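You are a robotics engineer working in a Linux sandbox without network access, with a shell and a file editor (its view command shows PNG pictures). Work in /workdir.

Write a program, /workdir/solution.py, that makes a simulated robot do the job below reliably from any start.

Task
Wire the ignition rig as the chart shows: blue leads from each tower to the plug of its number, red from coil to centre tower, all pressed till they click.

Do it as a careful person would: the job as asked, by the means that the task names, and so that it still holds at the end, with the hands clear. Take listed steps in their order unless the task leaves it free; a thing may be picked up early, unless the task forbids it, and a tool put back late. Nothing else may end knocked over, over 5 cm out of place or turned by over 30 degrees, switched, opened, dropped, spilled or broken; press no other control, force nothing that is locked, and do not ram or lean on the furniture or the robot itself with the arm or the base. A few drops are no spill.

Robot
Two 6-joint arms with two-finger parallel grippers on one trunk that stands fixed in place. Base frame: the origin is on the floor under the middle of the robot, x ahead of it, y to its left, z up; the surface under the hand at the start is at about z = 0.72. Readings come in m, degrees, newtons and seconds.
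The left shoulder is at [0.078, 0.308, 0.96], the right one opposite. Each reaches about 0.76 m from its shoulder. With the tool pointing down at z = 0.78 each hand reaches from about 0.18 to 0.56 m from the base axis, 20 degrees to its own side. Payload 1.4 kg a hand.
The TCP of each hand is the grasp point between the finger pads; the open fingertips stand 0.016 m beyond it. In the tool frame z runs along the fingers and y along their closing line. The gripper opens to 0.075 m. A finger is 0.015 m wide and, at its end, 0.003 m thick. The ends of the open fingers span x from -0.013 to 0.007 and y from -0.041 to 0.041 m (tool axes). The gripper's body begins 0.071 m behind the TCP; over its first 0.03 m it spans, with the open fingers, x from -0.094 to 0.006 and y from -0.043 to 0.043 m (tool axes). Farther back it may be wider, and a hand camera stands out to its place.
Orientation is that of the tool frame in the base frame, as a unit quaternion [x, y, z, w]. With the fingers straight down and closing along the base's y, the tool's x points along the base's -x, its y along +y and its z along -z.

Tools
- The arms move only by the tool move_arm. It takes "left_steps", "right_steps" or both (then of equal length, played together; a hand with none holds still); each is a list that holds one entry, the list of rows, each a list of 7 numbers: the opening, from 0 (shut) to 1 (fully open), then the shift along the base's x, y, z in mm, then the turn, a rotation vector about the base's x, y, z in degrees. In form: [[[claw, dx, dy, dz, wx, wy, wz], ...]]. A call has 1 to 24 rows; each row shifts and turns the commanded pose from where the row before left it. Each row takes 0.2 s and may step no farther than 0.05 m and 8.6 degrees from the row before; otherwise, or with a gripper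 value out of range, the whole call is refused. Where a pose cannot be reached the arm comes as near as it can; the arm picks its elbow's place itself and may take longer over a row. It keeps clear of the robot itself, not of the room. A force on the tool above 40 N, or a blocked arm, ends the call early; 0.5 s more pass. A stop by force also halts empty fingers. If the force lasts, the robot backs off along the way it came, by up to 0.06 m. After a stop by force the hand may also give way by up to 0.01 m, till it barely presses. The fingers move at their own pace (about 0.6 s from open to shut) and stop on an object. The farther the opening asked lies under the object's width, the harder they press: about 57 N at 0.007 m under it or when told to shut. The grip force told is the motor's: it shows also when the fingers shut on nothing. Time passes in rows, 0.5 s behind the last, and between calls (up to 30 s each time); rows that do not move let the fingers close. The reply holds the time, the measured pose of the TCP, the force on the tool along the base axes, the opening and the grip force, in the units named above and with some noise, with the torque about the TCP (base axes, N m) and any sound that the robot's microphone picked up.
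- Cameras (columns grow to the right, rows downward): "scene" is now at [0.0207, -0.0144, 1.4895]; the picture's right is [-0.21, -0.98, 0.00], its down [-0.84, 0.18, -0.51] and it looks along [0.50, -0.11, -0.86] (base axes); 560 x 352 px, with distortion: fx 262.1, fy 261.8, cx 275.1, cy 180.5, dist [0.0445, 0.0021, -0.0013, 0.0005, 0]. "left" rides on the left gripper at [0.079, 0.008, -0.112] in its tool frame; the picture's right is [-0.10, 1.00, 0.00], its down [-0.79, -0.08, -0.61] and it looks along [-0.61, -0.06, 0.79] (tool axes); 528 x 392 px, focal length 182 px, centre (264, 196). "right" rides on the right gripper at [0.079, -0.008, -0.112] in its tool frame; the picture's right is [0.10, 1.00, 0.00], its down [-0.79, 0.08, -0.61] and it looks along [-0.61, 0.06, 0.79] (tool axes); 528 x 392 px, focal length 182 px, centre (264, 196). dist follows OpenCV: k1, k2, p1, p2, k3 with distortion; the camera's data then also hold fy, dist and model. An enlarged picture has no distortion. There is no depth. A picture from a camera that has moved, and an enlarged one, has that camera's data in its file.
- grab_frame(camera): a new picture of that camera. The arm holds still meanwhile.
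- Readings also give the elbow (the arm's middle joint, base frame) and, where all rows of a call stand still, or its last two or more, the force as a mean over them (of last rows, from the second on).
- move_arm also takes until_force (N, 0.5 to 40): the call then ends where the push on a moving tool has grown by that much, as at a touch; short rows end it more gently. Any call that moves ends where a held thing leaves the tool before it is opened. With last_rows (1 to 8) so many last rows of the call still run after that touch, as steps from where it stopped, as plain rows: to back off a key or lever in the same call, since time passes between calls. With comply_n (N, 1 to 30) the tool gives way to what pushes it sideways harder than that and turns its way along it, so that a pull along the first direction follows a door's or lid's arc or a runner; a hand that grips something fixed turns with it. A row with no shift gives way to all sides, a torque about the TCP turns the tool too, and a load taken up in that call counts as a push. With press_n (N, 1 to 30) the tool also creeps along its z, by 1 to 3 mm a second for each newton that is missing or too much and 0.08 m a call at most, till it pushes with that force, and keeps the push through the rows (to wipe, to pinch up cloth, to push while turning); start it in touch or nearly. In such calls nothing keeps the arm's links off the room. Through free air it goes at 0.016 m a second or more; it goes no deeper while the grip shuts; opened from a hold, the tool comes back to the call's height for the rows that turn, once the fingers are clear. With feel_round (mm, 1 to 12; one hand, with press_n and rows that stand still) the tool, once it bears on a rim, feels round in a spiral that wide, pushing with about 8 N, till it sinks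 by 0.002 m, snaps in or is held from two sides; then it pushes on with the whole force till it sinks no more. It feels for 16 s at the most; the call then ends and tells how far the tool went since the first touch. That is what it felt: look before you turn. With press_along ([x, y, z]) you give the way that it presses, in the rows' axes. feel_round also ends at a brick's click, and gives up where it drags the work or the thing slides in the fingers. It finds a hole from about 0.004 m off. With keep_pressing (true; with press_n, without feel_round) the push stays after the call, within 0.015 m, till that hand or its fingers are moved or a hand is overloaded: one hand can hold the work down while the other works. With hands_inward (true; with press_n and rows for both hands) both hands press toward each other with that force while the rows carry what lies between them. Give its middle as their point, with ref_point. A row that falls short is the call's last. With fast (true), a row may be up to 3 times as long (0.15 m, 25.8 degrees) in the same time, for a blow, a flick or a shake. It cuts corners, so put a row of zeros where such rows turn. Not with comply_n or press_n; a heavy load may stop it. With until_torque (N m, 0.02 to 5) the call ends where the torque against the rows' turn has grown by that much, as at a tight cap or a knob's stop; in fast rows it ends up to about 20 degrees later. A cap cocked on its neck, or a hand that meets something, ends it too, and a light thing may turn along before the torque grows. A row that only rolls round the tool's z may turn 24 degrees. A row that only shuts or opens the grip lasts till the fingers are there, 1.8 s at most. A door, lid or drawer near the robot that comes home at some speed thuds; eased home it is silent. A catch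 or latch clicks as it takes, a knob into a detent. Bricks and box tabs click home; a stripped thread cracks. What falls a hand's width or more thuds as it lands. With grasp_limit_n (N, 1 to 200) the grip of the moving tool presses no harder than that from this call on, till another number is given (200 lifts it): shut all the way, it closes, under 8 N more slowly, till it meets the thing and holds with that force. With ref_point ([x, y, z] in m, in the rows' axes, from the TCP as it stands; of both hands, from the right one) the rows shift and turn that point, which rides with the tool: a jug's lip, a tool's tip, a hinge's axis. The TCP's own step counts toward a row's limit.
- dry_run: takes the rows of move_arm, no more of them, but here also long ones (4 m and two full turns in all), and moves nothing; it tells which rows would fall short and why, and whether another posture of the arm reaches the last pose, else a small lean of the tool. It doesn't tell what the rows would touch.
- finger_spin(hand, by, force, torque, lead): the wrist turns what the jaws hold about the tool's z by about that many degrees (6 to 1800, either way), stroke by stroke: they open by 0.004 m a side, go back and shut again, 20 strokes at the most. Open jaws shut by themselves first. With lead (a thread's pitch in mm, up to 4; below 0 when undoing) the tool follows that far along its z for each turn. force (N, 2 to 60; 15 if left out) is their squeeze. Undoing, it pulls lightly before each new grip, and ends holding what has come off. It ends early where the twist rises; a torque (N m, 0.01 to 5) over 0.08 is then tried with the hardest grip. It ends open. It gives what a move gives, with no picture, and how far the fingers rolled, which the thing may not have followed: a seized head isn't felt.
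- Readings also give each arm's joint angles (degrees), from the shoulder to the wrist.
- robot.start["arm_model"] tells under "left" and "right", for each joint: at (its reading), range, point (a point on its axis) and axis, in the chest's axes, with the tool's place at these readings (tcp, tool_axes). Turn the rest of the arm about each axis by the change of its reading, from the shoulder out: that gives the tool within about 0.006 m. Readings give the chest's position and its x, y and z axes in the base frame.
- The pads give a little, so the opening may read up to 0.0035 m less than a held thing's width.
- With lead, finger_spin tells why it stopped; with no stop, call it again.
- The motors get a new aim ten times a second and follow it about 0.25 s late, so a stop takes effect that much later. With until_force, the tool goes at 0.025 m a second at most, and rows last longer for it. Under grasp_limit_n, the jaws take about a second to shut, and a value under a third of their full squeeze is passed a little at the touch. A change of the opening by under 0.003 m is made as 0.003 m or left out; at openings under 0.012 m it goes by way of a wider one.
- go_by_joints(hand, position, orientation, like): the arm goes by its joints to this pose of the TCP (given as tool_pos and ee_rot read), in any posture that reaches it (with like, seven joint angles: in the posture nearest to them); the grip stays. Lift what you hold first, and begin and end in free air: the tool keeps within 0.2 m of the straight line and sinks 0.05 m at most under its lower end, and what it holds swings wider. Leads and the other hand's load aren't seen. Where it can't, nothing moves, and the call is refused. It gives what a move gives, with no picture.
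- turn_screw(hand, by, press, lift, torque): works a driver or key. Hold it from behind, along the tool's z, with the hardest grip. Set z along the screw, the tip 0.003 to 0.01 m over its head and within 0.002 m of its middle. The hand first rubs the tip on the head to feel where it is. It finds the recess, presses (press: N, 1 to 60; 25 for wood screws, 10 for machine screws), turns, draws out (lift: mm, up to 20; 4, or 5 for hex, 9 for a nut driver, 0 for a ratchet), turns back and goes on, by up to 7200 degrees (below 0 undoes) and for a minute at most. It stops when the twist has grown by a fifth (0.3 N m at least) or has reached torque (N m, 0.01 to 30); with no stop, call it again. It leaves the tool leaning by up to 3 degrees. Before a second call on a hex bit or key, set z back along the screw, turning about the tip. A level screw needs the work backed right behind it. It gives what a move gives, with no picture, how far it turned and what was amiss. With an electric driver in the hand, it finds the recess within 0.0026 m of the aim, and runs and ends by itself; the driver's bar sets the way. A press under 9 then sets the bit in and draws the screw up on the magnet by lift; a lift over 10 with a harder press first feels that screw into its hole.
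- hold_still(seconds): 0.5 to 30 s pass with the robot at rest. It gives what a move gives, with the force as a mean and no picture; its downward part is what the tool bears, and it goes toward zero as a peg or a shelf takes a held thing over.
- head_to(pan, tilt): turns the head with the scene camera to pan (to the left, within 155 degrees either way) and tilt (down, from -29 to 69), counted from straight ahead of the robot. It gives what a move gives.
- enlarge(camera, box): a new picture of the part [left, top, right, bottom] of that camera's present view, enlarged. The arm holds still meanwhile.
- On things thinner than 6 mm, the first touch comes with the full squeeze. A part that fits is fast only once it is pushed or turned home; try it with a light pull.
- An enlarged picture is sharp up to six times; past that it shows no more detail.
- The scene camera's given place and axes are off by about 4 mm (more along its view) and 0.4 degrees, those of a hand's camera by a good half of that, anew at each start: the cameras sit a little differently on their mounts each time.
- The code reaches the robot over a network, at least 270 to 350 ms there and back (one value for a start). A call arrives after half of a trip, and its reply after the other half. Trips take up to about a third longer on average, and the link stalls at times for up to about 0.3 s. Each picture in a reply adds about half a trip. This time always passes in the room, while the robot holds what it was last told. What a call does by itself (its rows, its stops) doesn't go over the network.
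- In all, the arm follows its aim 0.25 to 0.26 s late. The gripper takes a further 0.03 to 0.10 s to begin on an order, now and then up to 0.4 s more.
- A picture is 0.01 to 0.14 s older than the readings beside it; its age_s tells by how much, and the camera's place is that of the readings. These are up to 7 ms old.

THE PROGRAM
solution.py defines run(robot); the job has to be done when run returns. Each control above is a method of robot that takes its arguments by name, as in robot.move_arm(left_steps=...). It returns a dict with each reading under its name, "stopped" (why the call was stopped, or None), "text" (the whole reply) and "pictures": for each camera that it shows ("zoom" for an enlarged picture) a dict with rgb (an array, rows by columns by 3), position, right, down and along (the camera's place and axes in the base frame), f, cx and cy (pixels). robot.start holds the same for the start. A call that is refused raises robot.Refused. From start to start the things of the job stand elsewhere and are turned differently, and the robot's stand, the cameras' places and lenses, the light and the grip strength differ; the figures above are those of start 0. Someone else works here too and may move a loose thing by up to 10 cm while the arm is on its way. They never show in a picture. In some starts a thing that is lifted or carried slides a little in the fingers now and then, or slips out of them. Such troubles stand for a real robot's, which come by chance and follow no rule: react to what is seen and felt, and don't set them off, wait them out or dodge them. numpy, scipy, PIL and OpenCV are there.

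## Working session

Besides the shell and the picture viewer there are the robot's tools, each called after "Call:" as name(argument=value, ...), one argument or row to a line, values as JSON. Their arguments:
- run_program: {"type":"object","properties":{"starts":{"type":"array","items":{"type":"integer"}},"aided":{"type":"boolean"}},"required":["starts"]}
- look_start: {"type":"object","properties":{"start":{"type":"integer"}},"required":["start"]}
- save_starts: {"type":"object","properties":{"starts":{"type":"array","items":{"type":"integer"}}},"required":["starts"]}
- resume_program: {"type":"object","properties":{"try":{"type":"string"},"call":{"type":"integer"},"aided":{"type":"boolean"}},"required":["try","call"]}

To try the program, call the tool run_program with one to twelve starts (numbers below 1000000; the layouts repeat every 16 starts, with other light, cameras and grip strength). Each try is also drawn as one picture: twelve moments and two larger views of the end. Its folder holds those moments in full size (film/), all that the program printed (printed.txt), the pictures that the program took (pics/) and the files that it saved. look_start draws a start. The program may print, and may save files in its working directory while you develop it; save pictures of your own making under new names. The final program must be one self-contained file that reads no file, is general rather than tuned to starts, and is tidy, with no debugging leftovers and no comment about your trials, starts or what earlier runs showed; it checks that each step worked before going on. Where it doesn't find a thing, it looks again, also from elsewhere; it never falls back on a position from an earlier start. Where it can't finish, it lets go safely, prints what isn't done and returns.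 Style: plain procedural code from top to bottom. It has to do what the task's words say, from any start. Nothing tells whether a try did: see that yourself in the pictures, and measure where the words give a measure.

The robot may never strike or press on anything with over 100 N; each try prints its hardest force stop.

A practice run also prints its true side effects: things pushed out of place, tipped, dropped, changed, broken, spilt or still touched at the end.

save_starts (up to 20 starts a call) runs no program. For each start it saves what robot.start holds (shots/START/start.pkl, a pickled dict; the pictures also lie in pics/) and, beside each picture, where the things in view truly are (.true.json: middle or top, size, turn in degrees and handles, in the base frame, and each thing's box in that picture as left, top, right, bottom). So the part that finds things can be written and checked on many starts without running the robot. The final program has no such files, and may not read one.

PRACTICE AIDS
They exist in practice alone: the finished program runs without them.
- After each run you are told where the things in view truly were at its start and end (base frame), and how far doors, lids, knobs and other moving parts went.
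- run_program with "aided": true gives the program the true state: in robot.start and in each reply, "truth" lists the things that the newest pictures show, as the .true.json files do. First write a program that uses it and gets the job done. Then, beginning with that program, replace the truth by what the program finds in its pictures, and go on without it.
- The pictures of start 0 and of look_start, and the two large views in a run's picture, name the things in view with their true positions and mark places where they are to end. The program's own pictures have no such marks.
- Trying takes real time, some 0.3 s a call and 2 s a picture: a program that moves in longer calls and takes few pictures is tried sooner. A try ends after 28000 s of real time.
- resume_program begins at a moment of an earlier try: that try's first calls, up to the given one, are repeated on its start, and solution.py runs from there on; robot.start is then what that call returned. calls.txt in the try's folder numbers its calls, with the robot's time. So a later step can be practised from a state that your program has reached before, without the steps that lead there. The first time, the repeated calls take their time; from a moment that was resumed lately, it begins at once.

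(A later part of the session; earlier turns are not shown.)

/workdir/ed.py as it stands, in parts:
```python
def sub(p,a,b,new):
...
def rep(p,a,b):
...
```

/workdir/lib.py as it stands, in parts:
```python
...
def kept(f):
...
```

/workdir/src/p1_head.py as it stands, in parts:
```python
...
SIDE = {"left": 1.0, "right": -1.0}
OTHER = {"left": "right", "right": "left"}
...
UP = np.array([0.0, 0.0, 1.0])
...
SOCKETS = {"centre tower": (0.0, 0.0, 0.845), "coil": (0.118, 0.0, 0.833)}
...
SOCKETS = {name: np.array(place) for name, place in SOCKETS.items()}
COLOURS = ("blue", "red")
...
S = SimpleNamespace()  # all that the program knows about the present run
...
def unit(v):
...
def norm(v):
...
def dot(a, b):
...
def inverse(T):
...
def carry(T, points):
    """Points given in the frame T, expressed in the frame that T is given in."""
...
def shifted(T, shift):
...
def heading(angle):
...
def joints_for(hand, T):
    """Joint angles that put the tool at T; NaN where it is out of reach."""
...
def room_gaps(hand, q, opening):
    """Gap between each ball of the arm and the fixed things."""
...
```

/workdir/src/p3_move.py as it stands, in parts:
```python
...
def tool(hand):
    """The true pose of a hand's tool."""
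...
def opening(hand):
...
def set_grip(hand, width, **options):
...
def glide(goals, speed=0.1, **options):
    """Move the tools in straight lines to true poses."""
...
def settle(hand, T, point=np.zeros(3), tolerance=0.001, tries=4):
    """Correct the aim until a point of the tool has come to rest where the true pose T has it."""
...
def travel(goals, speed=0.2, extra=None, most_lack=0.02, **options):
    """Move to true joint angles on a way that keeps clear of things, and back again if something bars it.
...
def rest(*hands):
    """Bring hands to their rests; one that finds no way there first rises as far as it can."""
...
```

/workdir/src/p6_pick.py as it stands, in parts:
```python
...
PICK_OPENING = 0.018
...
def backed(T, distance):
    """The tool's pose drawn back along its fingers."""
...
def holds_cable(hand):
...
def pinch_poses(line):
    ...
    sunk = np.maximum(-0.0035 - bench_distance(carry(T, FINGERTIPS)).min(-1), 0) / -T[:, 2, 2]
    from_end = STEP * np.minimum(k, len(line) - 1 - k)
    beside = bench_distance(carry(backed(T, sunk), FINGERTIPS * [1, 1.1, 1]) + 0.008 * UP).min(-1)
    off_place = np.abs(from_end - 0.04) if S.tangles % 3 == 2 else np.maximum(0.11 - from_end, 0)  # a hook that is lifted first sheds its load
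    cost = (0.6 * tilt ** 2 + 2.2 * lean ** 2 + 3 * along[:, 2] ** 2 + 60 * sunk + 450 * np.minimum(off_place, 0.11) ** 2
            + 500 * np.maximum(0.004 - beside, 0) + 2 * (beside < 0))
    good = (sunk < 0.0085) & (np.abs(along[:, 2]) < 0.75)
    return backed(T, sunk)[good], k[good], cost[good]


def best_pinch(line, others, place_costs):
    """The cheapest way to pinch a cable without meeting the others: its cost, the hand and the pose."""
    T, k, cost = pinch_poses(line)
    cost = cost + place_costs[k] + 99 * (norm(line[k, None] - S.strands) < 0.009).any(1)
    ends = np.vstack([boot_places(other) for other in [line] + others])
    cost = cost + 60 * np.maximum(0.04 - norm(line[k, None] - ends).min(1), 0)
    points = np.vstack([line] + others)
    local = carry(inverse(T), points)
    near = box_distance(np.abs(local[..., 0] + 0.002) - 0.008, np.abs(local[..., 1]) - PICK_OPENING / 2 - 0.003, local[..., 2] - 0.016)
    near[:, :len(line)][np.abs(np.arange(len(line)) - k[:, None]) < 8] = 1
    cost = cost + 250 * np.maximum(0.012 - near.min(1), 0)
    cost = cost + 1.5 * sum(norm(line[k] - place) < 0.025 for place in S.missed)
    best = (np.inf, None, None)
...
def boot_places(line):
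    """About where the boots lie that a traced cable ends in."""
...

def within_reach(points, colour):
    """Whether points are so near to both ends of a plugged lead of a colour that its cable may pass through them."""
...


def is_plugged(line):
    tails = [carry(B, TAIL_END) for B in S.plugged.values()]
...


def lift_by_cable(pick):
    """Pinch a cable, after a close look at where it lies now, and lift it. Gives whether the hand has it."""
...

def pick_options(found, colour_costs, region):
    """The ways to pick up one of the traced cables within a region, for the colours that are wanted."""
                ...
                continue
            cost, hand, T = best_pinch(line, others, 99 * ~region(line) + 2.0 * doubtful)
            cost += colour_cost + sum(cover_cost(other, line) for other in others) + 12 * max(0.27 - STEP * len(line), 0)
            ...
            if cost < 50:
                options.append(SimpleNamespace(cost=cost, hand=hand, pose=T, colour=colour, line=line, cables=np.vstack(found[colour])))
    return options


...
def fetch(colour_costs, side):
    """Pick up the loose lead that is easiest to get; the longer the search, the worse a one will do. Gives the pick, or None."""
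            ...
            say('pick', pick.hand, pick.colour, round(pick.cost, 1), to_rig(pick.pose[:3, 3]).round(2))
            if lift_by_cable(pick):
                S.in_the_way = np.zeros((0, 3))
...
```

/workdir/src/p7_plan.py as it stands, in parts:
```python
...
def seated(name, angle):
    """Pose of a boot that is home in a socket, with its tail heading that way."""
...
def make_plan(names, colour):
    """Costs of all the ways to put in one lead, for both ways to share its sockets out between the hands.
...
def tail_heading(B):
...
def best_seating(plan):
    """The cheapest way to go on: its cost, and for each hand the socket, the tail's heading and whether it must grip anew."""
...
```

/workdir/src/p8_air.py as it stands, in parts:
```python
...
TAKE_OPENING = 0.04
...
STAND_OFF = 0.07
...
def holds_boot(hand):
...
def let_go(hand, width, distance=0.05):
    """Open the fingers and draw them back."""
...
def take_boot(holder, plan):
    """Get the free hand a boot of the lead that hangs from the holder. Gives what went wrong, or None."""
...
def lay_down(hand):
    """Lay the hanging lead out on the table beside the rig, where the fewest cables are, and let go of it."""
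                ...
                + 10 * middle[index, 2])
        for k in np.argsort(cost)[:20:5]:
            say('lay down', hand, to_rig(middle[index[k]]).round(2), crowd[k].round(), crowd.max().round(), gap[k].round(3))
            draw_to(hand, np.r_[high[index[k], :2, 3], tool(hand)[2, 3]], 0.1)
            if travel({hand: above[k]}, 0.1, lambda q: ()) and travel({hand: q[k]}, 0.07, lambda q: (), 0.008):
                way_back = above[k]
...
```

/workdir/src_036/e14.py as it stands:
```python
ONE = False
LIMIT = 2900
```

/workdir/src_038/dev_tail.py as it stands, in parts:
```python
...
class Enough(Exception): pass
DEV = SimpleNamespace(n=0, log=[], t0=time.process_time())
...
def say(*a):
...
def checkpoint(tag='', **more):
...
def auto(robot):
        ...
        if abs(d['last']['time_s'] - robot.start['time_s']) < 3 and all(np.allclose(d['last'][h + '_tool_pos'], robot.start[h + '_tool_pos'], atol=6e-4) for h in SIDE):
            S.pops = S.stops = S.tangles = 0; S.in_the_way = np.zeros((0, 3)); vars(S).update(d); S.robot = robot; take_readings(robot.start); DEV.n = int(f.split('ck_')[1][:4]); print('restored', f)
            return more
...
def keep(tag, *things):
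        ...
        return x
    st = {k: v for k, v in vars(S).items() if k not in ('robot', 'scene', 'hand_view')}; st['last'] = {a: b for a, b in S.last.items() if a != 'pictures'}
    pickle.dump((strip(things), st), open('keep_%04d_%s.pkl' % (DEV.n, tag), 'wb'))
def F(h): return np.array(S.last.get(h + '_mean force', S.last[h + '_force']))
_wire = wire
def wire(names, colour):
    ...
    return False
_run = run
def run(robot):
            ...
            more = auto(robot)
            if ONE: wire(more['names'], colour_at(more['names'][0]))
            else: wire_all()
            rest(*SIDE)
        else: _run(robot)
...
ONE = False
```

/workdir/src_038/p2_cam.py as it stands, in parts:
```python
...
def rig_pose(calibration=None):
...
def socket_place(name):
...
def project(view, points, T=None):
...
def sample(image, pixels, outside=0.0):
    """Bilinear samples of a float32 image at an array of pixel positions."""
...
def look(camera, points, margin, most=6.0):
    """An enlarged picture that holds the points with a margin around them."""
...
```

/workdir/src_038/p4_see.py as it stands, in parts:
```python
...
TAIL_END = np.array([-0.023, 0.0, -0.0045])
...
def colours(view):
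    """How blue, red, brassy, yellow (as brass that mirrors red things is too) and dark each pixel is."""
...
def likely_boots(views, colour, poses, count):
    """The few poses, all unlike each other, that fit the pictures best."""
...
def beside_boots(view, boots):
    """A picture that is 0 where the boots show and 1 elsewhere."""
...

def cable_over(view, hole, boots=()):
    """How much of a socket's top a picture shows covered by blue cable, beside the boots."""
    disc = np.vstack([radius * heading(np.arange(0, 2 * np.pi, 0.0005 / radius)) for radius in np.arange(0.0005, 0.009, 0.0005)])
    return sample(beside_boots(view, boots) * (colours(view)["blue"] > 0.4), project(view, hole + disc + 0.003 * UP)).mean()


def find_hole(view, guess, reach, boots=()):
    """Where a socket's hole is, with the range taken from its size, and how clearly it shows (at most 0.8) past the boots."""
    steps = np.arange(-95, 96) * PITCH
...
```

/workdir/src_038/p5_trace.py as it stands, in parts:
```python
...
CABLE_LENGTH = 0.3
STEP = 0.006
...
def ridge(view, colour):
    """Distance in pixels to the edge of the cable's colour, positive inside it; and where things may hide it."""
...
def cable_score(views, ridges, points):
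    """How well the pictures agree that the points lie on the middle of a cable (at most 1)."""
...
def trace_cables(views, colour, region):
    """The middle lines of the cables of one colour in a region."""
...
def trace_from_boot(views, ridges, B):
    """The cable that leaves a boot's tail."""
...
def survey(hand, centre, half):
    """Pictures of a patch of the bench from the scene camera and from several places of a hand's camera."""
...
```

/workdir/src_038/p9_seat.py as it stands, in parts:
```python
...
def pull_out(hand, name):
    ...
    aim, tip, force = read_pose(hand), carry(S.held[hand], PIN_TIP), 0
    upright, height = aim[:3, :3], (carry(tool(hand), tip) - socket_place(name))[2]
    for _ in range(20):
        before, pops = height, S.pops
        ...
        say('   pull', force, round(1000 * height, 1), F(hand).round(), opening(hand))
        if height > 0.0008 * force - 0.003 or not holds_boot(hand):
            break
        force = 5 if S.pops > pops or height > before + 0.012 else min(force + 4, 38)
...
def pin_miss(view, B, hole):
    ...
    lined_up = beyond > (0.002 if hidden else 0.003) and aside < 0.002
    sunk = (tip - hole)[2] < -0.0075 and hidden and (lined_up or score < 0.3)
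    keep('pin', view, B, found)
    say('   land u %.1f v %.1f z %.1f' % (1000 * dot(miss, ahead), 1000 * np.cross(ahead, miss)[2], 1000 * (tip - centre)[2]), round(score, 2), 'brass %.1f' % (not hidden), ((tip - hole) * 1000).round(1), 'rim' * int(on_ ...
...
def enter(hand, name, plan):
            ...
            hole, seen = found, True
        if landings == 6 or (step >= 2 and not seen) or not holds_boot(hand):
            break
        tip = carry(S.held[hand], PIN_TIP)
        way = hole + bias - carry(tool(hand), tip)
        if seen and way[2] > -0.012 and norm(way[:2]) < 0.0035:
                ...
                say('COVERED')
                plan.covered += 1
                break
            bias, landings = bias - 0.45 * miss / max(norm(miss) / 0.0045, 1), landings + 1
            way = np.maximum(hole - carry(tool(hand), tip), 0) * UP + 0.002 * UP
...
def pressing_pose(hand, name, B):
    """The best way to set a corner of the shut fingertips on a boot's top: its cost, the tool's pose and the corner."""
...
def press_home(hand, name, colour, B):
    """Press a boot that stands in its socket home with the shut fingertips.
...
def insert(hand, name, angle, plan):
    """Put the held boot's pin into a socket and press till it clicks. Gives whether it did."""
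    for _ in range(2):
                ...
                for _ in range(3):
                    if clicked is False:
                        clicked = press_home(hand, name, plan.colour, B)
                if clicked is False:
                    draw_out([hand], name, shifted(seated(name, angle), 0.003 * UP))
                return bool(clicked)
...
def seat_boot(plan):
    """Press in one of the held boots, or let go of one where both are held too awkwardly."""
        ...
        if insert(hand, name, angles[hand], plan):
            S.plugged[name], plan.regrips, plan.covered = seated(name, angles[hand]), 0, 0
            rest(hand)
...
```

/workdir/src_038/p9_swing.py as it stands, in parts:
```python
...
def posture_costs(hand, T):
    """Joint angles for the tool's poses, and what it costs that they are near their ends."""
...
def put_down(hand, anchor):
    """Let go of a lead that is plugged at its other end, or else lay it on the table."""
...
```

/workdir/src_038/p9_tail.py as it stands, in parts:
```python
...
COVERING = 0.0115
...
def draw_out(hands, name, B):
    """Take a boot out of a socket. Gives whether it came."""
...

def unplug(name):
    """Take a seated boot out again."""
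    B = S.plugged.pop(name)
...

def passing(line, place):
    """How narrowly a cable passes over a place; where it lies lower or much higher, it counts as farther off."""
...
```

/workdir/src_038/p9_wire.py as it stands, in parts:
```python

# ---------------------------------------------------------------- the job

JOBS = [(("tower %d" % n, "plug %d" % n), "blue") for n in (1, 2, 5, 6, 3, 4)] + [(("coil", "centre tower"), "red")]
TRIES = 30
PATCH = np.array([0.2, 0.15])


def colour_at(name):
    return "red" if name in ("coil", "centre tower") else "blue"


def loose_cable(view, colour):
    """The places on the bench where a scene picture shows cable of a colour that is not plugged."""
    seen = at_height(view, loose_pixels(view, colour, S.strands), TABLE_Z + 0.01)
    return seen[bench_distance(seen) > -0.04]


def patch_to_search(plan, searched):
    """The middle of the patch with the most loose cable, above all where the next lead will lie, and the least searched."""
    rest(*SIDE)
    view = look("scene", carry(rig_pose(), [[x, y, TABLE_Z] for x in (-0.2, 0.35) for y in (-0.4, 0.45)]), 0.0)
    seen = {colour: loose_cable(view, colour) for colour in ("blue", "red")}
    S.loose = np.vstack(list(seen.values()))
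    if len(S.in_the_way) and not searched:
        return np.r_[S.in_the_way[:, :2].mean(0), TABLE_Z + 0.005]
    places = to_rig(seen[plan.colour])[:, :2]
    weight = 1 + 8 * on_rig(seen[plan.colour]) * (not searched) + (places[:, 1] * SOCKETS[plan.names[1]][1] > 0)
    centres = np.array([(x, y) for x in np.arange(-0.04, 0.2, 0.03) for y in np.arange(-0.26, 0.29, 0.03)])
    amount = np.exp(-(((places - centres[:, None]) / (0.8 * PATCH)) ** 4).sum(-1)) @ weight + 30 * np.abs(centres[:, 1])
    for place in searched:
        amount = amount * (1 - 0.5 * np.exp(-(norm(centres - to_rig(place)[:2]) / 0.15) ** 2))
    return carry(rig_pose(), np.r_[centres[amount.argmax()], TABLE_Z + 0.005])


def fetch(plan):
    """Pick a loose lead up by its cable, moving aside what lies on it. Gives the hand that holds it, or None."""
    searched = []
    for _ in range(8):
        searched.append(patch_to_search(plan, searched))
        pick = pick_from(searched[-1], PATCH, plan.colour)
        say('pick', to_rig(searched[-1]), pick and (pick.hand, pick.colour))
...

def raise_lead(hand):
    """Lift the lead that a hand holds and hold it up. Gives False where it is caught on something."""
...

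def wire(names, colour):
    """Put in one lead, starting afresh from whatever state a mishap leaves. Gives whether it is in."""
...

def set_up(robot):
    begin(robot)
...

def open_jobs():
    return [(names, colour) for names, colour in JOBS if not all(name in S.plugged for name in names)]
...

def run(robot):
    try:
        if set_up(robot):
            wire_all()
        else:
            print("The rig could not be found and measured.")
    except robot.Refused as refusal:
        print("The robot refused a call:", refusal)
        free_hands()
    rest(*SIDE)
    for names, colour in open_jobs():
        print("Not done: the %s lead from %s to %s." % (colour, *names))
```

View /workdir/v/a.png

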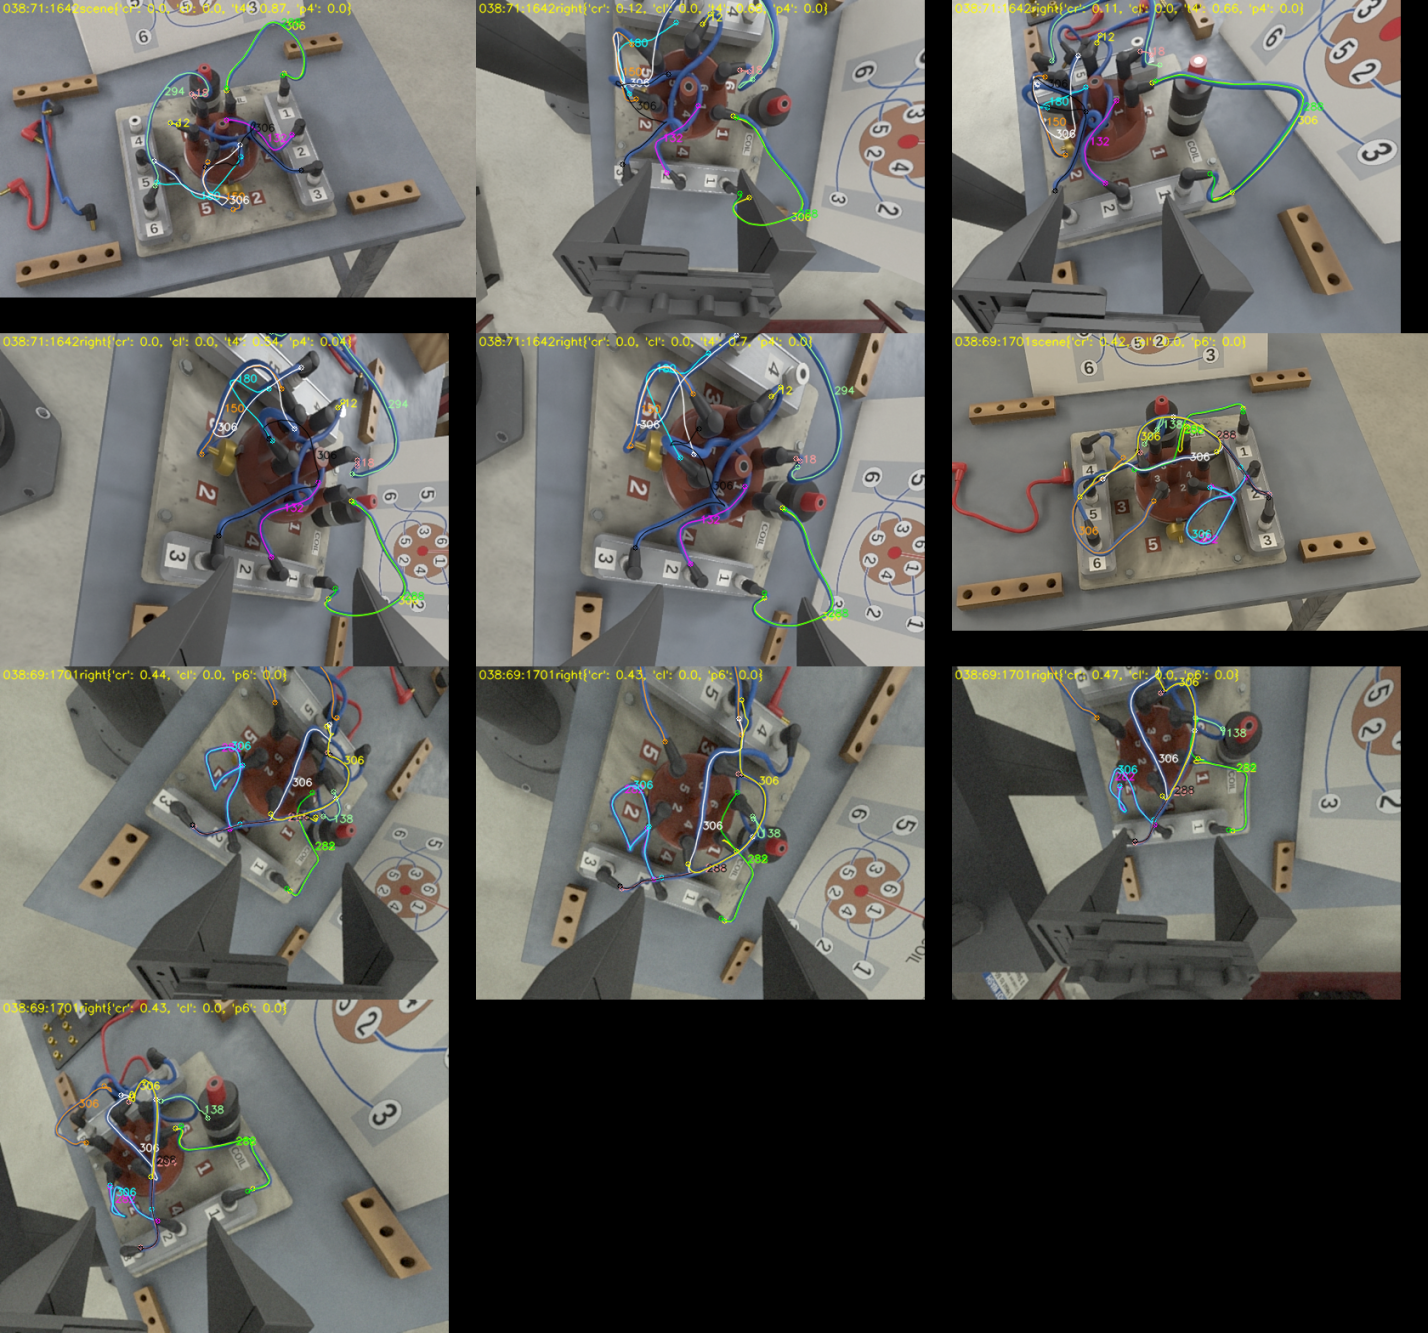

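```bash
cd /workdir; cat > /tmp/e3.py <<'E'
import sys; sys.path.insert(0,'/workdir')
from ed import *
P='/workdir/src/p6_pick.py'
rep(P,'''    from_end = STEP * np.minimum(k, len(line) - 1 - k)
''','')
rep(P,'''    off_place = np.abs(from_end - 0.04) if S.tangles % 3 == 2 else np.maximum(0.11 - from_end, 0)  # a hook that is lifted first sheds its load
    cost = (0.6 * tilt ** 2 + 2.2 * lean ** 2 + 3 * along[:, 2] ** 2 + 60 * sunk + 450 * np.minimum(off_place, 0.11) ** 2
            + 500 * np.maximum(0.004 - beside, 0) + 2 * (beside < 0))
''','''    cost = 0.6 * tilt ** 2 + 2.2 * lean ** 2 + 3 * along[:, 2] ** 2 + 60 * sunk + 500 * np.maximum(0.004 - beside, 0) + 2 * (beside < 0)
''')
rep(P,'''    cost = cost + place_costs[k] + 99 * (norm(line[k, None] - S.strands) < 0.009).any(1)
    ends = np.vstack([boot_places(other) for other in [line] + others])
    cost = cost + 60 * np.maximum(0.04 - norm(line[k, None] - ends).min(1), 0)
    points = np.vstack([line] + others)
    local = carry(inverse(T), points)
''','''    local = carry(inverse(T), np.vstack([line] + others))
''')
rep(P,'''    cost = cost + 250 * np.maximum(0.012 - near.min(1), 0)
    cost = cost + 1.5 * sum(''','''    cost = cost + place_costs[k] + 250 * np.maximum(0.012 - near.min(1), 0)
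    cost = cost + 1.5 * sum(''')
sub(P,'def within_reach(','def is_plugged(','''def reached_by(names, points):
    """Whether points are so near to the plugged ends of a lead that its cable may pass through them."""
    ends = [carry(S.plugged[name], TAIL_END - [0.02, 0, 0]) for name in names if name in S.plugged]
    return sum(norm(points - end) for end in ends) < CABLE_LENGTH - 0.03 if ends else np.zeros(points.shape[:-1], bool)


def within_reach(points, colour):
    """Whether the cable of any plugged lead of a colour may pass through the points."""
    return np.any([reached_by(names, points) for names, kind in JOBS if kind == colour], 0)


''')
sub(P,'def lift_by_cable(','def pick_options(','''def pinch_cable(pick):
    """Pinch a cable, after a close look at where it lies now, and lift it a little. Gives whether the hand has it."""
    hand, T = pick.hand, pick.pose
    rest(OTHER[hand])
    S.claw[hand] = PICK_OPENING
    if not travel({hand: joints_for(hand, backed(T, 0.055))}):
        return False
    glide({hand: backed(T, 0.035)})
    settle(hand, backed(T, 0.035), tolerance=0.002)
    points = pick.cables[norm(pick.cables - T[:3, 3]) < 0.04]
    view = look(hand, points, 0.02)
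    steps = np.arange(-0.01, 0.0101, 0.001)
    shifts = (steps[:, None, None] * T[:3, 1] + steps[::2, None] * T[:3, 0]).reshape(-1, 3)
    score = cable_score([view], [ridge(view, pick.colour)], points + shifts[:, None]).clip(-0.2).mean(1)
    k = (score - 2000 * dot(shifts, shifts)).argmax()
    if score[k] > 0.3:
        T = shifted(T, shifts[k] * [1, 1, 0])
        settle(hand, backed(T, 0.02), tolerance=0.0015)
        glide({hand: T}, 0.04, until_force=20)
        set_grip(hand, 0.0)
        if holds_cable(hand):
            glide({hand: shifted(T, pick.lift * UP)}, 0.04)
        if holds_cable(hand):
            return True
        set_grip(hand, PICK_OPENING)
    S.missed.append(T[:3, 3])
    glide({hand: backed(T, 0.055)})
    return False


def lifting_costs(line, others):
    """For each point of a loose cable, how poor a place it is to lift the lead by."""
    from_end = STEP * np.minimum(np.arange(len(line)), np.arange(len(line))[::-1])
    off_place = np.abs(from_end - 0.04) if S.tangles % 3 == 2 else np.maximum(0.11 - from_end, 0)  # a hook that is lifted first sheds its load
    boots = np.vstack([boot_places(other) for other in [line] + others])
    return (450 * np.minimum(off_place, 0.11) ** 2 + 60 * np.maximum(0.04 - norm(line[:, None] - boots).min(1), 0)
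            + 99 * (norm(line[:, None] - S.strands) < 0.009).any(1))


''')
rep(P,'best_pinch(line, others, 99 * ~region(line) + 2.0 * doubtful)','best_pinch(line, others, lifting_costs(line, others) + 99 * ~region(line) + 2.0 * doubtful)')
rep(P,'options.append(SimpleNamespace(cost=cost, hand=hand, pose=T, colour=colour, line=line, cables=np.vstack(found[colour])))',
 '''options.append(SimpleNamespace(cost=cost, hand=hand, pose=T, colour=colour, line=line, lift=0.03,
                                               cables=np.vstack(found[colour])))''')
rep(P,'if lift_by_cable(pick):','if pinch_cable(pick):')

P='/workdir/src/p8_air.py'
rep(P,'''        for k in np.argsort(cost)[:20:5]:
''','''        for k, most_lack in zip(np.argsort(cost)[::5], (0.006, 0.008, 0.012, 0.02)):
''')
rep(P,'lambda q: (), 0.008):','lambda q: (), most_lack):')

P='/workdir/src/p4_see.py'
sub(P,'def cable_over(','def find_hole(','''def cable_over(view, hole, boots=()):
    """How much of a socket's top a picture shows covered by cable, beside the boots; red counts once the red lead is in."""
    disc = np.vstack([radius * heading(np.arange(0, 2 * np.pi, 0.0005 / radius)) for radius in np.arange(0.0005, 0.009, 0.0005)])
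    cable = (colours(view)["blue"] > 0.4) | ((colours(view)["red"] > 0.75) & ({"coil", "centre tower"} <= set(S.plugged)))
    return sample(beside_boots(view, boots) * cable, project(view, hole + disc + 0.003 * UP)).mean()


''')

P='/workdir/src/p9_tail.py'
s=open(P).read()+'''

def drag_aside(views, name):
    """Pinch the cable that lies over a socket and draw it off to one side. Gives whether that could be done."""
    place = socket_place(name)

    def near(points):
        return (norm(points[..., :2] - place[:2]) < 0.06) & (np.abs(points[..., 2] - place[2]) < 0.04)

    found = [(colour, line) for colour in {colour_at(plugged) for plugged in S.plugged} for line in trace_cables(views, colour, near)]
    colour, line = min(found, key=lambda cable: passing(cable[1], place), default=(None, None))
    say('drag', name, [(c[0], len(l), round(passing(l, place), 3)) for c, l in found])
    if line is None or passing(line, place) > 1.3 * COVERING:
        return False
    apart = norm(line - place)
    cost, hand, T = best_pinch(line, [other for _, other in found if other is not line], 60 * apart + 99 * (apart > 0.055))
    keep('drag', views, found, T)
    if cost > 50:
        return False
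    k = np.clip(apart.argmin(), 2, len(line) - 3)
    across = unit(np.cross(line[k + 2] - line[k - 2], UP))
    aside = np.outer([-0.055, -0.045, -0.035, -0.025, 0.025, 0.035, 0.045, 0.055], across)
    shifts = (aside[:, None] + np.outer([-0.015, -0.005, 0.005, 0.015], UP)).reshape(-1, 3)
    moved = line + shifts[:, None] * np.exp(-(norm(line - T[:3, 3]) / 0.07) ** 2)[:, None]
    free = np.array([socket_place(other) for other in SOCKETS if other not in S.plugged])
    q, awkward = posture_costs(hand, shifted(T, shifts))
    costs = (awkward + 600 * np.maximum(0.004 - room_gaps(hand, q, PICK_OPENING).min(1), 0) + 30 * shifts[:, 2]
             + 3 * np.exp(-(norm(moved[:, :, None, :2] - free[:, :2]).min(1) / 0.025) ** 2).sum(1)
             + S.random.uniform(0, 1.0) * np.sign(shifts @ across) * S.random.choice([-1, 1]))
    shift = shifts[costs.argmin()]
    say('   drag', hand, 'cost %.1f %.1f' % (cost, costs.min()), ((T[:3, 3] - place) * 1000).round(), (shift * 1000).round())
    if not pinch_cable(SimpleNamespace(hand=hand, pose=T, colour=colour, lift=0.01, cables=np.vstack([l for c, l in found if c == colour]))):
        return False
    T = tool(hand)
    if not glide({hand: shifted(T, shift * [1, 1, 0] + max(shift[2] - 0.005, 0) * UP)}, 0.04, until_force=18):
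        glide({hand: shifted(T, shift - 0.01 * UP)}, 0.04, until_force=15)
    say('   dragged', ((tool(hand) - T)[:3, 3] * 1000).round(), opening(hand))
    let_go(hand, PICK_OPENING)
    return True
'''
open(P,'w').write(s)
rep(P,'''def passing(line, place):''','''def passing(line, place):''')
rep(P,'def unplug(name):\n    """Take a seated boot out again."""','def unplug(name):\n    """Take a seated boot out again."""')

P='/workdir/src/p9_seat.py'
rep(P,'''    upright, height = aim[:3, :3], (carry(tool(hand), tip) - socket_place(name))[2]
''','''    upright, height, stops = aim[:3, :3], (carry(tool(hand), tip) - socket_place(name))[2], 0
''')
rep(P,'''        if height > 0.0008 * force - 0.003 or not holds_boot(hand):
''','''        stops += bool(S.last["stopped"])
        if height > 0.0008 * force - 0.003 or not holds_boot(hand) or stops == 2:
''')
rep(P,'''    sunk = (tip - hole)[2] < -0.0075 and hidden and (lined_up or score < 0.3)
''','''    sunk = (tip - hole)[2] < -0.0075 and hidden and (lined_up or (score < 0.3 and aside < 0.004))
''')
rep(P,'''                if clicked is False:
                    draw_out([hand], name, shifted(seated(name, angle), 0.003 * UP))
                return bool(clicked)
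''','''                if clicked is False and not draw_out([hand], name, shifted(seated(name, angle), 0.003 * UP)):
                    S.unclicked.append(name)
                    return True
                return bool(clicked)
''')
rep(P,'''"""Put the held boot's pin into a socket and press till it clicks. Gives whether it did."""''',
      '''"""Put the held boot's pin into a socket and press till it clicks. Gives whether the boot is left there."""''')
rep(P,'''        if landings == 6 or (step >= 2 and not seen) or not holds_boot(hand):
            break
''','''        if landings == 6 or (step >= 2 and not seen) or not holds_boot(hand):
            plan.barred += not seen
            break
''')
rep(P,'''                plan.covered += 1
''','''                plan.covered += 1
                plan.barred += 1
''')
rep(P,'S.plugged[name], plan.regrips, plan.covered = seated(name, angles[hand]), 0, 0','S.plugged[name], plan.regrips, plan.covered, plan.barred = seated(name, angles[hand]), 0, 0, 0')

P='/workdir/src/p9_wire.py'
s=open(P).read()
s='''

# ---------------------------------------------------------------- the job

TIME_ALLOWED = 7000.0  # seconds, after which the robot gives up


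def colour_at(name):
    return "red" if name in ("coil", "centre tower") else "blue"


def open_jobs():
    return [(names, colour) for names, colour in JOBS if not all(name in S.plugged for name in names)]


def time_left():
    return S.last["time_s"] - S.robot.start["time_s"] < TIME_ALLOWED


def inspect():
    """Look the rig over and strike off the sockets that are seen to be empty.

    Gives the pictures, the cable that leaves each plugged boot, and the free sockets over which a cable lies.
    """
    hand = max(SIDE, key=lambda hand: SIDE[hand] * rig_pose()[1, 3])
    rest(*SIDE)
    views = survey(hand, carry(rig_pose(), [0.02, 0.0, 0.79]), [0.2, 0.2])
    ridges = {colour: [ridge(view, colour) for view in views] for colour in COLOURS}
    for name, B in list(S.plugged.items()):
        holes = sorted(find_hole(view, socket_place(name), 0.004)[1] for view in views)
        say('   holes', name, np.round(holes, 2)) if holes[-1] > 0.3 else 0
        if holes[-1] > 0.55 or sum(holes[-2:]) > 0.7:
            say('EMPTY', name)
            del S.plugged[name]
            S.pops = max(S.pops - 1, 0)
        else:
            options = seated(name, tail_heading(B) + np.radians(np.arange(-45, 46, 5)))
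            S.plugged[name] = likely_boots(views, colour_at(name), options, 1)[0]
    lines = {}
    for names, colour in JOBS:
        for name in set(names) & set(S.plugged):
            line = trace_from_boot(views, ridges[colour], S.plugged[name])
            lines[name] = line[:np.r_[reached_by(names, line[1:]), False].argmin() + 1]
    S.strands = np.vstack([np.zeros((0, 3)), *lines.values()])
    covered = []
    for name in [name for name in SOCKETS if name not in S.plugged]:
        shares = [cable_over(view, socket_place(name)) for view in views]
        if min(shares) > 0.15 or (max(shares) > 0.1 and any(passing(line, socket_place(name)) < COVERING for line in lines.values())):
            covered.append(name)
            say('   cover', name, np.round(shares, 2))
    keep('rig', views, lines)
    say('inspect', [6 * len(l) - 6 for l in lines.values()], covered, {n[0] + n[-1]: int(np.degrees(tail_heading(B))) for n, B in S.plugged.items()})
    return views, lines, covered


def clear_sockets():
    """Look the rig over, and get the plugged cables off the sockets that are still free."""
    for attempt in range(7):
        views, lines, covered = inspect()
        if not covered or not S.plugged or attempt == 6:
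            return
        choice = choose_swivel(lines, covered)
        if (choice is None or attempt % 2 == 0) and drag_aside(views, covered[attempt // 2 % len(covered)]):
            continue
        if choice:
            swivel(*choice)
        elif attempt >= 2:
            return


def press_again(name):
    """Press a boot that was left in a socket. Gives whether that has settled it, by a click or by its being gone."""
    B = S.plugged.pop(name)
    hand = min(SIDE, key=lambda hand: pressing_pose(hand, name, B)[0])
    rest(*SIDE)
    clicked = press_home(hand, name, colour_at(name), B)
    if clicked is not None:
        S.plugged[name] = B
    return clicked is not False


def press_loose():
    """Press the boots that have not clicked, and after a pop that nothing explains all of them till the loose one has."""
    S.unclicked = [name for name in S.unclicked if name in S.plugged and not press_again(name) and not press_again(name)]
    for name in list(S.plugged)[::-1]:
        if S.pops > 0:
            S.pops -= press_again(name)
    S.pops = 0
    for name in S.unclicked[:1]:
        S.unclicked.remove(name)
        del S.plugged[name]
        S.plugged[name] = seated(name, 0.0)


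''' + s[s.index('def raise_lead('):s.index('def wire(')] + '''def cable_holder():
    """The hand that holds a lead up, by a boot or by its cable, or None."""
    return next(iter(S.held), None) or next((hand for hand in SIDE if holds_cable(hand)), None)


def free_hands(names):
    """Put down the lead that the hands hold for a pair of sockets."""
    for hand in list(S.held)[1:]:
        let_go(hand, TAKE_OPENING, STAND_OFF)
    if cable_holder():
        put_down(cable_holder(), next((S.plugged[name] for name in names if name in S.plugged), None))


def wire(names, colour):
    """Put in a lead that is held or half plugged, going on from whatever state a mishap leaves, until the hands are free."""
    plan = make_plan(names, colour)
    plan.barred = 0
    for _ in range(20):
        for hand in [hand for hand in S.held if not holds_boot(hand)]:
            say('lost', hand, opening(hand))
            let_go(hand, TAKE_OPENING)
        home = [name for name in names if name in S.plugged]
        checkpoint(names=names)
        if len(home) == 2 or not (home or cable_holder()) or not time_left() or (plan.barred >= 3 and len(S.plugged) > 1):
            break
        if len(S.held) == 1 and best_seating(plan).anew:
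            mend_grip(cable_holder(), plan, S.plugged[home[0]] if home else None)
        elif len(home) + len(S.held) == 2:
            seat_boot(plan)
        elif home:
            unplug(home[0])
        else:
            holder = cable_holder()
            trouble = "lost" if tool(holder)[2, 3] < 1.15 and not raise_lead(holder) else take_boot(holder, plan)
            say('take', trouble)
            if trouble == "lost":
                let_go(holder, TAKE_OPENING)
            elif trouble:
                lay_down(holder)
    free_hands(names)


def next_job():
    """The lead to go on with: one that is half plugged, or else the next of the colour that a hand could pick up. Or None."""
    jobs = open_jobs()
    begun = [job for job in jobs if any(name in S.plugged for name in job[0])]
    if begun:
        return begun[0]
    (_, socket), first_colour = jobs[0]
    pick = fetch({colour: 3.5 * (colour != first_colour) for _, colour in jobs}, SOCKETS[socket][1])
    return pick and next(job for job in jobs if job[1] == pick.colour)


def wire_all():
    fruitless = 0
    while open_jobs() and time_left() and fruitless < 3:
        job, before = next_job(), (list(S.plugged), S.stops, S.pops)
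        say('JOB', job)
        if job:
            wire(*job)
        fruitless = 0 if job else fruitless + 1
        if job not in open_jobs():
            S.missed, S.tangles = [], 0
        if not job or S.plans[job[0]].barred or before != (list(S.plugged), S.stops, S.pops):
            clear_sockets()
            press_loose()


''' + s[s.index('def set_up('):s.index('def open_jobs(')] + '''def run(robot):
    try:
        if set_up(robot):
            wire_all()
        else:
            print("The rig could not be found and measured.")
    except robot.Refused as refusal:
        print("The robot refused a call:", refusal)
        free_hands(open_jobs()[0][0] if len(S.plugged) % 2 else ())
    rest(*SIDE)
    for names, colour in open_jobs():
        print("Not done: the %s lead from %s to %s." % (colour, *names))
    for name in S.unclicked:
        print("Not done: the boot in %s has not clicked home." % name)
'''
s=s.replace('''    for name in S.unclicked[:1]:
        S.unclicked.remove(name)
        del S.plugged[name]
        S.plugged[name] = seated(name, 0.0)
''','')
open(P,'w').write(s)
E
python3 /tmp/e3.py; sed -n '/^def press_loose/,/^def cable_holder/p' src/p9_wire.py; grep -h "EMPTY" -B1 runs/03[5-8]_start*/log.txt | grep EMPTY | wc -l
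```

```text
def press_loose():
    """Press the boots that have not clicked, and after a pop that nothing explains all of them till the loose one has."""
    S.unclicked = [name for name in S.unclicked if name in S.plugged and not press_again(name) and not press_again(name)]
    for name in list(S.plugged)[::-1]:
        if S.pops > 0:
            S.pops -= press_again(name)
    S.pops = 0


def raise_lead(hand):
    """Lift the lead that a hand holds and hold it up. Gives False where it is caught on something."""
    if not hoist(hand):
        return False
    present(hand, -S.held[hand][:3, 0] if hand in S.held else np.zeros(3))
    return True


def mend_grip(hand, plan, anchor):
    """Change a grip with which a boot cannot be seated; where that has not helped, put the lead down."""
    plan.regrips = (plan.regrips + 1) % 4
    plan.failed = {name: 0.6 * cost for name, cost in plan.failed.items()}
    if plan.regrips == 0:
        put_down(hand, anchor)
    elif anchor is None and tool(hand)[2, 3] < 1.15 and not raise_lead(hand):
        let_go(hand, TAKE_OPENING)
    else:
        regrip(hand, plan, anchor)


def cable_holder():
3
```

```bash
cd /workdir; cat > /tmp/e4.py <<'E'
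import sys; sys.path.insert(0,'/workdir')
from ed import *
P='/workdir/src/p9_wire.py'
sub(P,'def press_loose(','def raise_lead(','''def press_loose():
    """After a pop that nothing explains, press the boots till the loose one has clicked; one that will not click is drawn out."""
    for name in list(S.plugged)[::-1]:
        if S.pops > 0:
            S.pops -= press_again(name)
    S.pops = 0
    S.unclicked = [name for name in S.unclicked if name in S.plugged and not press_again(name) and not press_again(name)]
    if S.unclicked:
        unplug(S.unclicked[0])
        S.unclicked = [name for name in S.unclicked if name in S.plugged]


''')
P='/workdir/src/dev_tail.py'
rep(P,"S.pops = S.stops = S.tangles = 0; S.in_the_way = np.zeros((0, 3));","S.pops = S.stops = S.tangles = 0; S.plans = {}; S.unclicked = []; S.seen_before = S.in_the_way = np.zeros((0, 3));")
rep(P,"""            if ONE: wire(more['names'], colour_at(more['names'][0]))
            else: wire_all()
""","""            wire(more['names'], colour_at(more['names'][0]))
            if not ONE: clear_sockets(); wire_all()
""")
sub(P,"_wire = wire","_run = run",'''def guarded(f, default=None):
    def g(*a):
        import traceback
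        try: return f(*a)
        except Enough: raise
        except Exception:
            say('CRASH', traceback.format_exc()[-900:]); DEV.crashes = getattr(DEV, 'crashes', 0) + 1
            if DEV.crashes > 3: raise Enough()
            return default
    return g
wire, clear_sockets, next_job, press_loose, drag_aside = guarded(wire), guarded(clear_sockets), guarded(next_job), guarded(press_loose), guarded(drag_aside)
''')
rep(P,"if k not in ('robot', 'scene', 'hand_view')}","if k not in ('robot', 'scene', 'hand_view', 'plans')}")
E
python3 /tmp/e4.py; cat > t116.py <<'E'
from lib import *
A=[];B=[]
for s in range(60,72):
    for f in sorted(glob.glob(f'runs/038_start{s}/keep_*_rig.pkl'))[1::2]+([f'runs/038_start69/keep_1422_rig.pkl'] if s==69 else []):
        views,lines=kept(f)
        for n in SOCKETS:
            h=sorted(find_hole(v,socket_place(n),0.004)[1] for v in views)
            (A if n in S.plugged else B).append((round(sum(h[-2:]),2),round(h[-1],2),s,f[-12:-8],n))
print(len(A),len(B)); print('plugged',sorted(A)[-8:]); print('free',sorted(B)[:14])
E
time python3 t116.py 2>&1 | sed 's/np.float[0-9]*//g'
```

```text
334 254
plugged [((0.58), (0.34), 63, '0912', 'tower 6'), ((0.59), (0.29), 69, '1212', 'plug 1'), ((0.59), (0.3), 61, '1556', 'plug 1'), ((0.59), (0.33), 67, '1559', 'plug 1'), ((0.6), (0.32), 69, '1212', 'plug 5'), ((0.62), (0.32), 69, '0659', 'plug 1'), ((0.62), (0.38), 65, '1061', 'plug 5'), ((0.63), (0.32), 66, '1568', 'plug 5')]
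free [((0.31), (0.17), 69, '1701', 'centre tower'), ((0.51), (0.29), 63, '1197', 'centre tower'), ((0.55), (0.31), 63, '0912', 'plug 4'), ((0.58), (0.3), 69, '1701', 'plug 6'), ((0.63), (0.39), 69, '1422', 'plug 6'), ((0.85), (0.73), 68, '0562', 'plug 3'), ((0.96), (0.51), 60, '1438', 'coil'), ((0.96), (0.62), 60, '0943', 'plug 4'), ((1.03), (0.58), 62, '1319', 'tower 3'), ((1.05), (0.61), 62, '1258', 'tower 3'), ((1.06), (0.54), 65, '0579', 'tower 4'), ((1.07), (0.55), 65, '1061', 'tower 4'), ((1.1), (0.55), 60, '1149', 'tower 4'), ((1.1), (0.55), 69, '0659', 'tower 4')]
real	2m53.278s
user	2m47.798s
sys	0m5.607s
```

```bash
cd /workdir && df -h . | tail -1 && ls src && wc -l src/p*.py src/dev_tail.py && cat mk.sh && cat chk.py && cat src/e14.py
```

```text
/dev/vda        252G   25G   57G  31% /
base.py
dev_tail.py
e1.py
e10.py
e11.py
e12.py
e13.py
e14.py
e15.py
e16.py
e17.py
e18.py
e19.py
e2.py
e20.py
e21.py
e3.py
e4.py
e5.py
e6.py
e7.py
e8.py
e9.py
p1_head.py
p2_cam.py
p3_move.py
p4_see.py
p5_trace.py
p6_pick.py
p7_plan.py
p8_air.py
p9_seat.py
p9_swing.py
p9_tail.py
p9_wire.py
   290 src/p1_head.py
   298 src/p2_cam.py
   280 src/p3_move.py
   235 src/p4_see.py
   230 src/p5_trace.py
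   219 src/p6_pick.py
   150 src/p7_plan.py
   461 src/p8_air.py
   340 src/p9_seat.py
   124 src/p9_swing.py
   159 src/p9_tail.py
   210 src/p9_wire.py
    67 src/dev_tail.py
  3063 total
#!/bin/bash
cd /workdir; cat "$@" > solution.py
import ast,builtins,sys
src=open('/workdir/solution.py').read(); t=ast.parse(src)
g=set(dir(builtins))
for n in ast.walk(t):
    if isinstance(n,(ast.FunctionDef,ast.ClassDef)): g.add(n.name)
for n in t.body:
    for m in ast.walk(n) if not isinstance(n,ast.FunctionDef) else []:
        if isinstance(m,ast.Name) and isinstance(m.ctx,ast.Store): g.add(m.id)
        if isinstance(m,ast.alias): g.add((m.asname or m.name).split('.')[0])
used=set()
for f in [n for n in t.body if isinstance(n,ast.FunctionDef)]:
    loc={m.id for m in ast.walk(f) if isinstance(m,ast.Name) and isinstance(m.ctx,ast.Store)}|{m.arg for m in ast.walk(f) if isinstance(m,ast.arg)}|{(m.asname or m.name) for m in ast.walk(f) if isinstance(m,ast.alias)}|{m.name for m in ast.walk(f) if isinstance(m,ast.ExceptHandler)}
    loads={m.id for m in ast.walk(f) if isinstance(m,ast.Name) and isinstance(m.ctx,ast.Load)}
    for x in loads-loc-g: print('undefined',x,'in',f.name)
    for x in {m.id for m in ast.walk(f) if isinstance(m,ast.Name) and isinstance(m.ctx,ast.Store)}-loads-{'_'}: print('unused local',x,'in',f.name)
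used={m.id for m in ast.walk(t) if isinstance(m,ast.Name) and isinstance(m.ctx,ast.Load)}
print('unused globals',sorted(g-set(dir(builtins))-used))
at=lambda c:{m.attr for m in ast.walk(t) if isinstance(m,ast.Attribute) and isinstance(m.value,ast.Name) and m.value.id=='S' and isinstance(m.ctx,c)}
print('S unset',at(ast.Load)-at(ast.Store),'S unread',at(ast.Store)-at(ast.Load))
ONE = False
LIMIT = 4500
```

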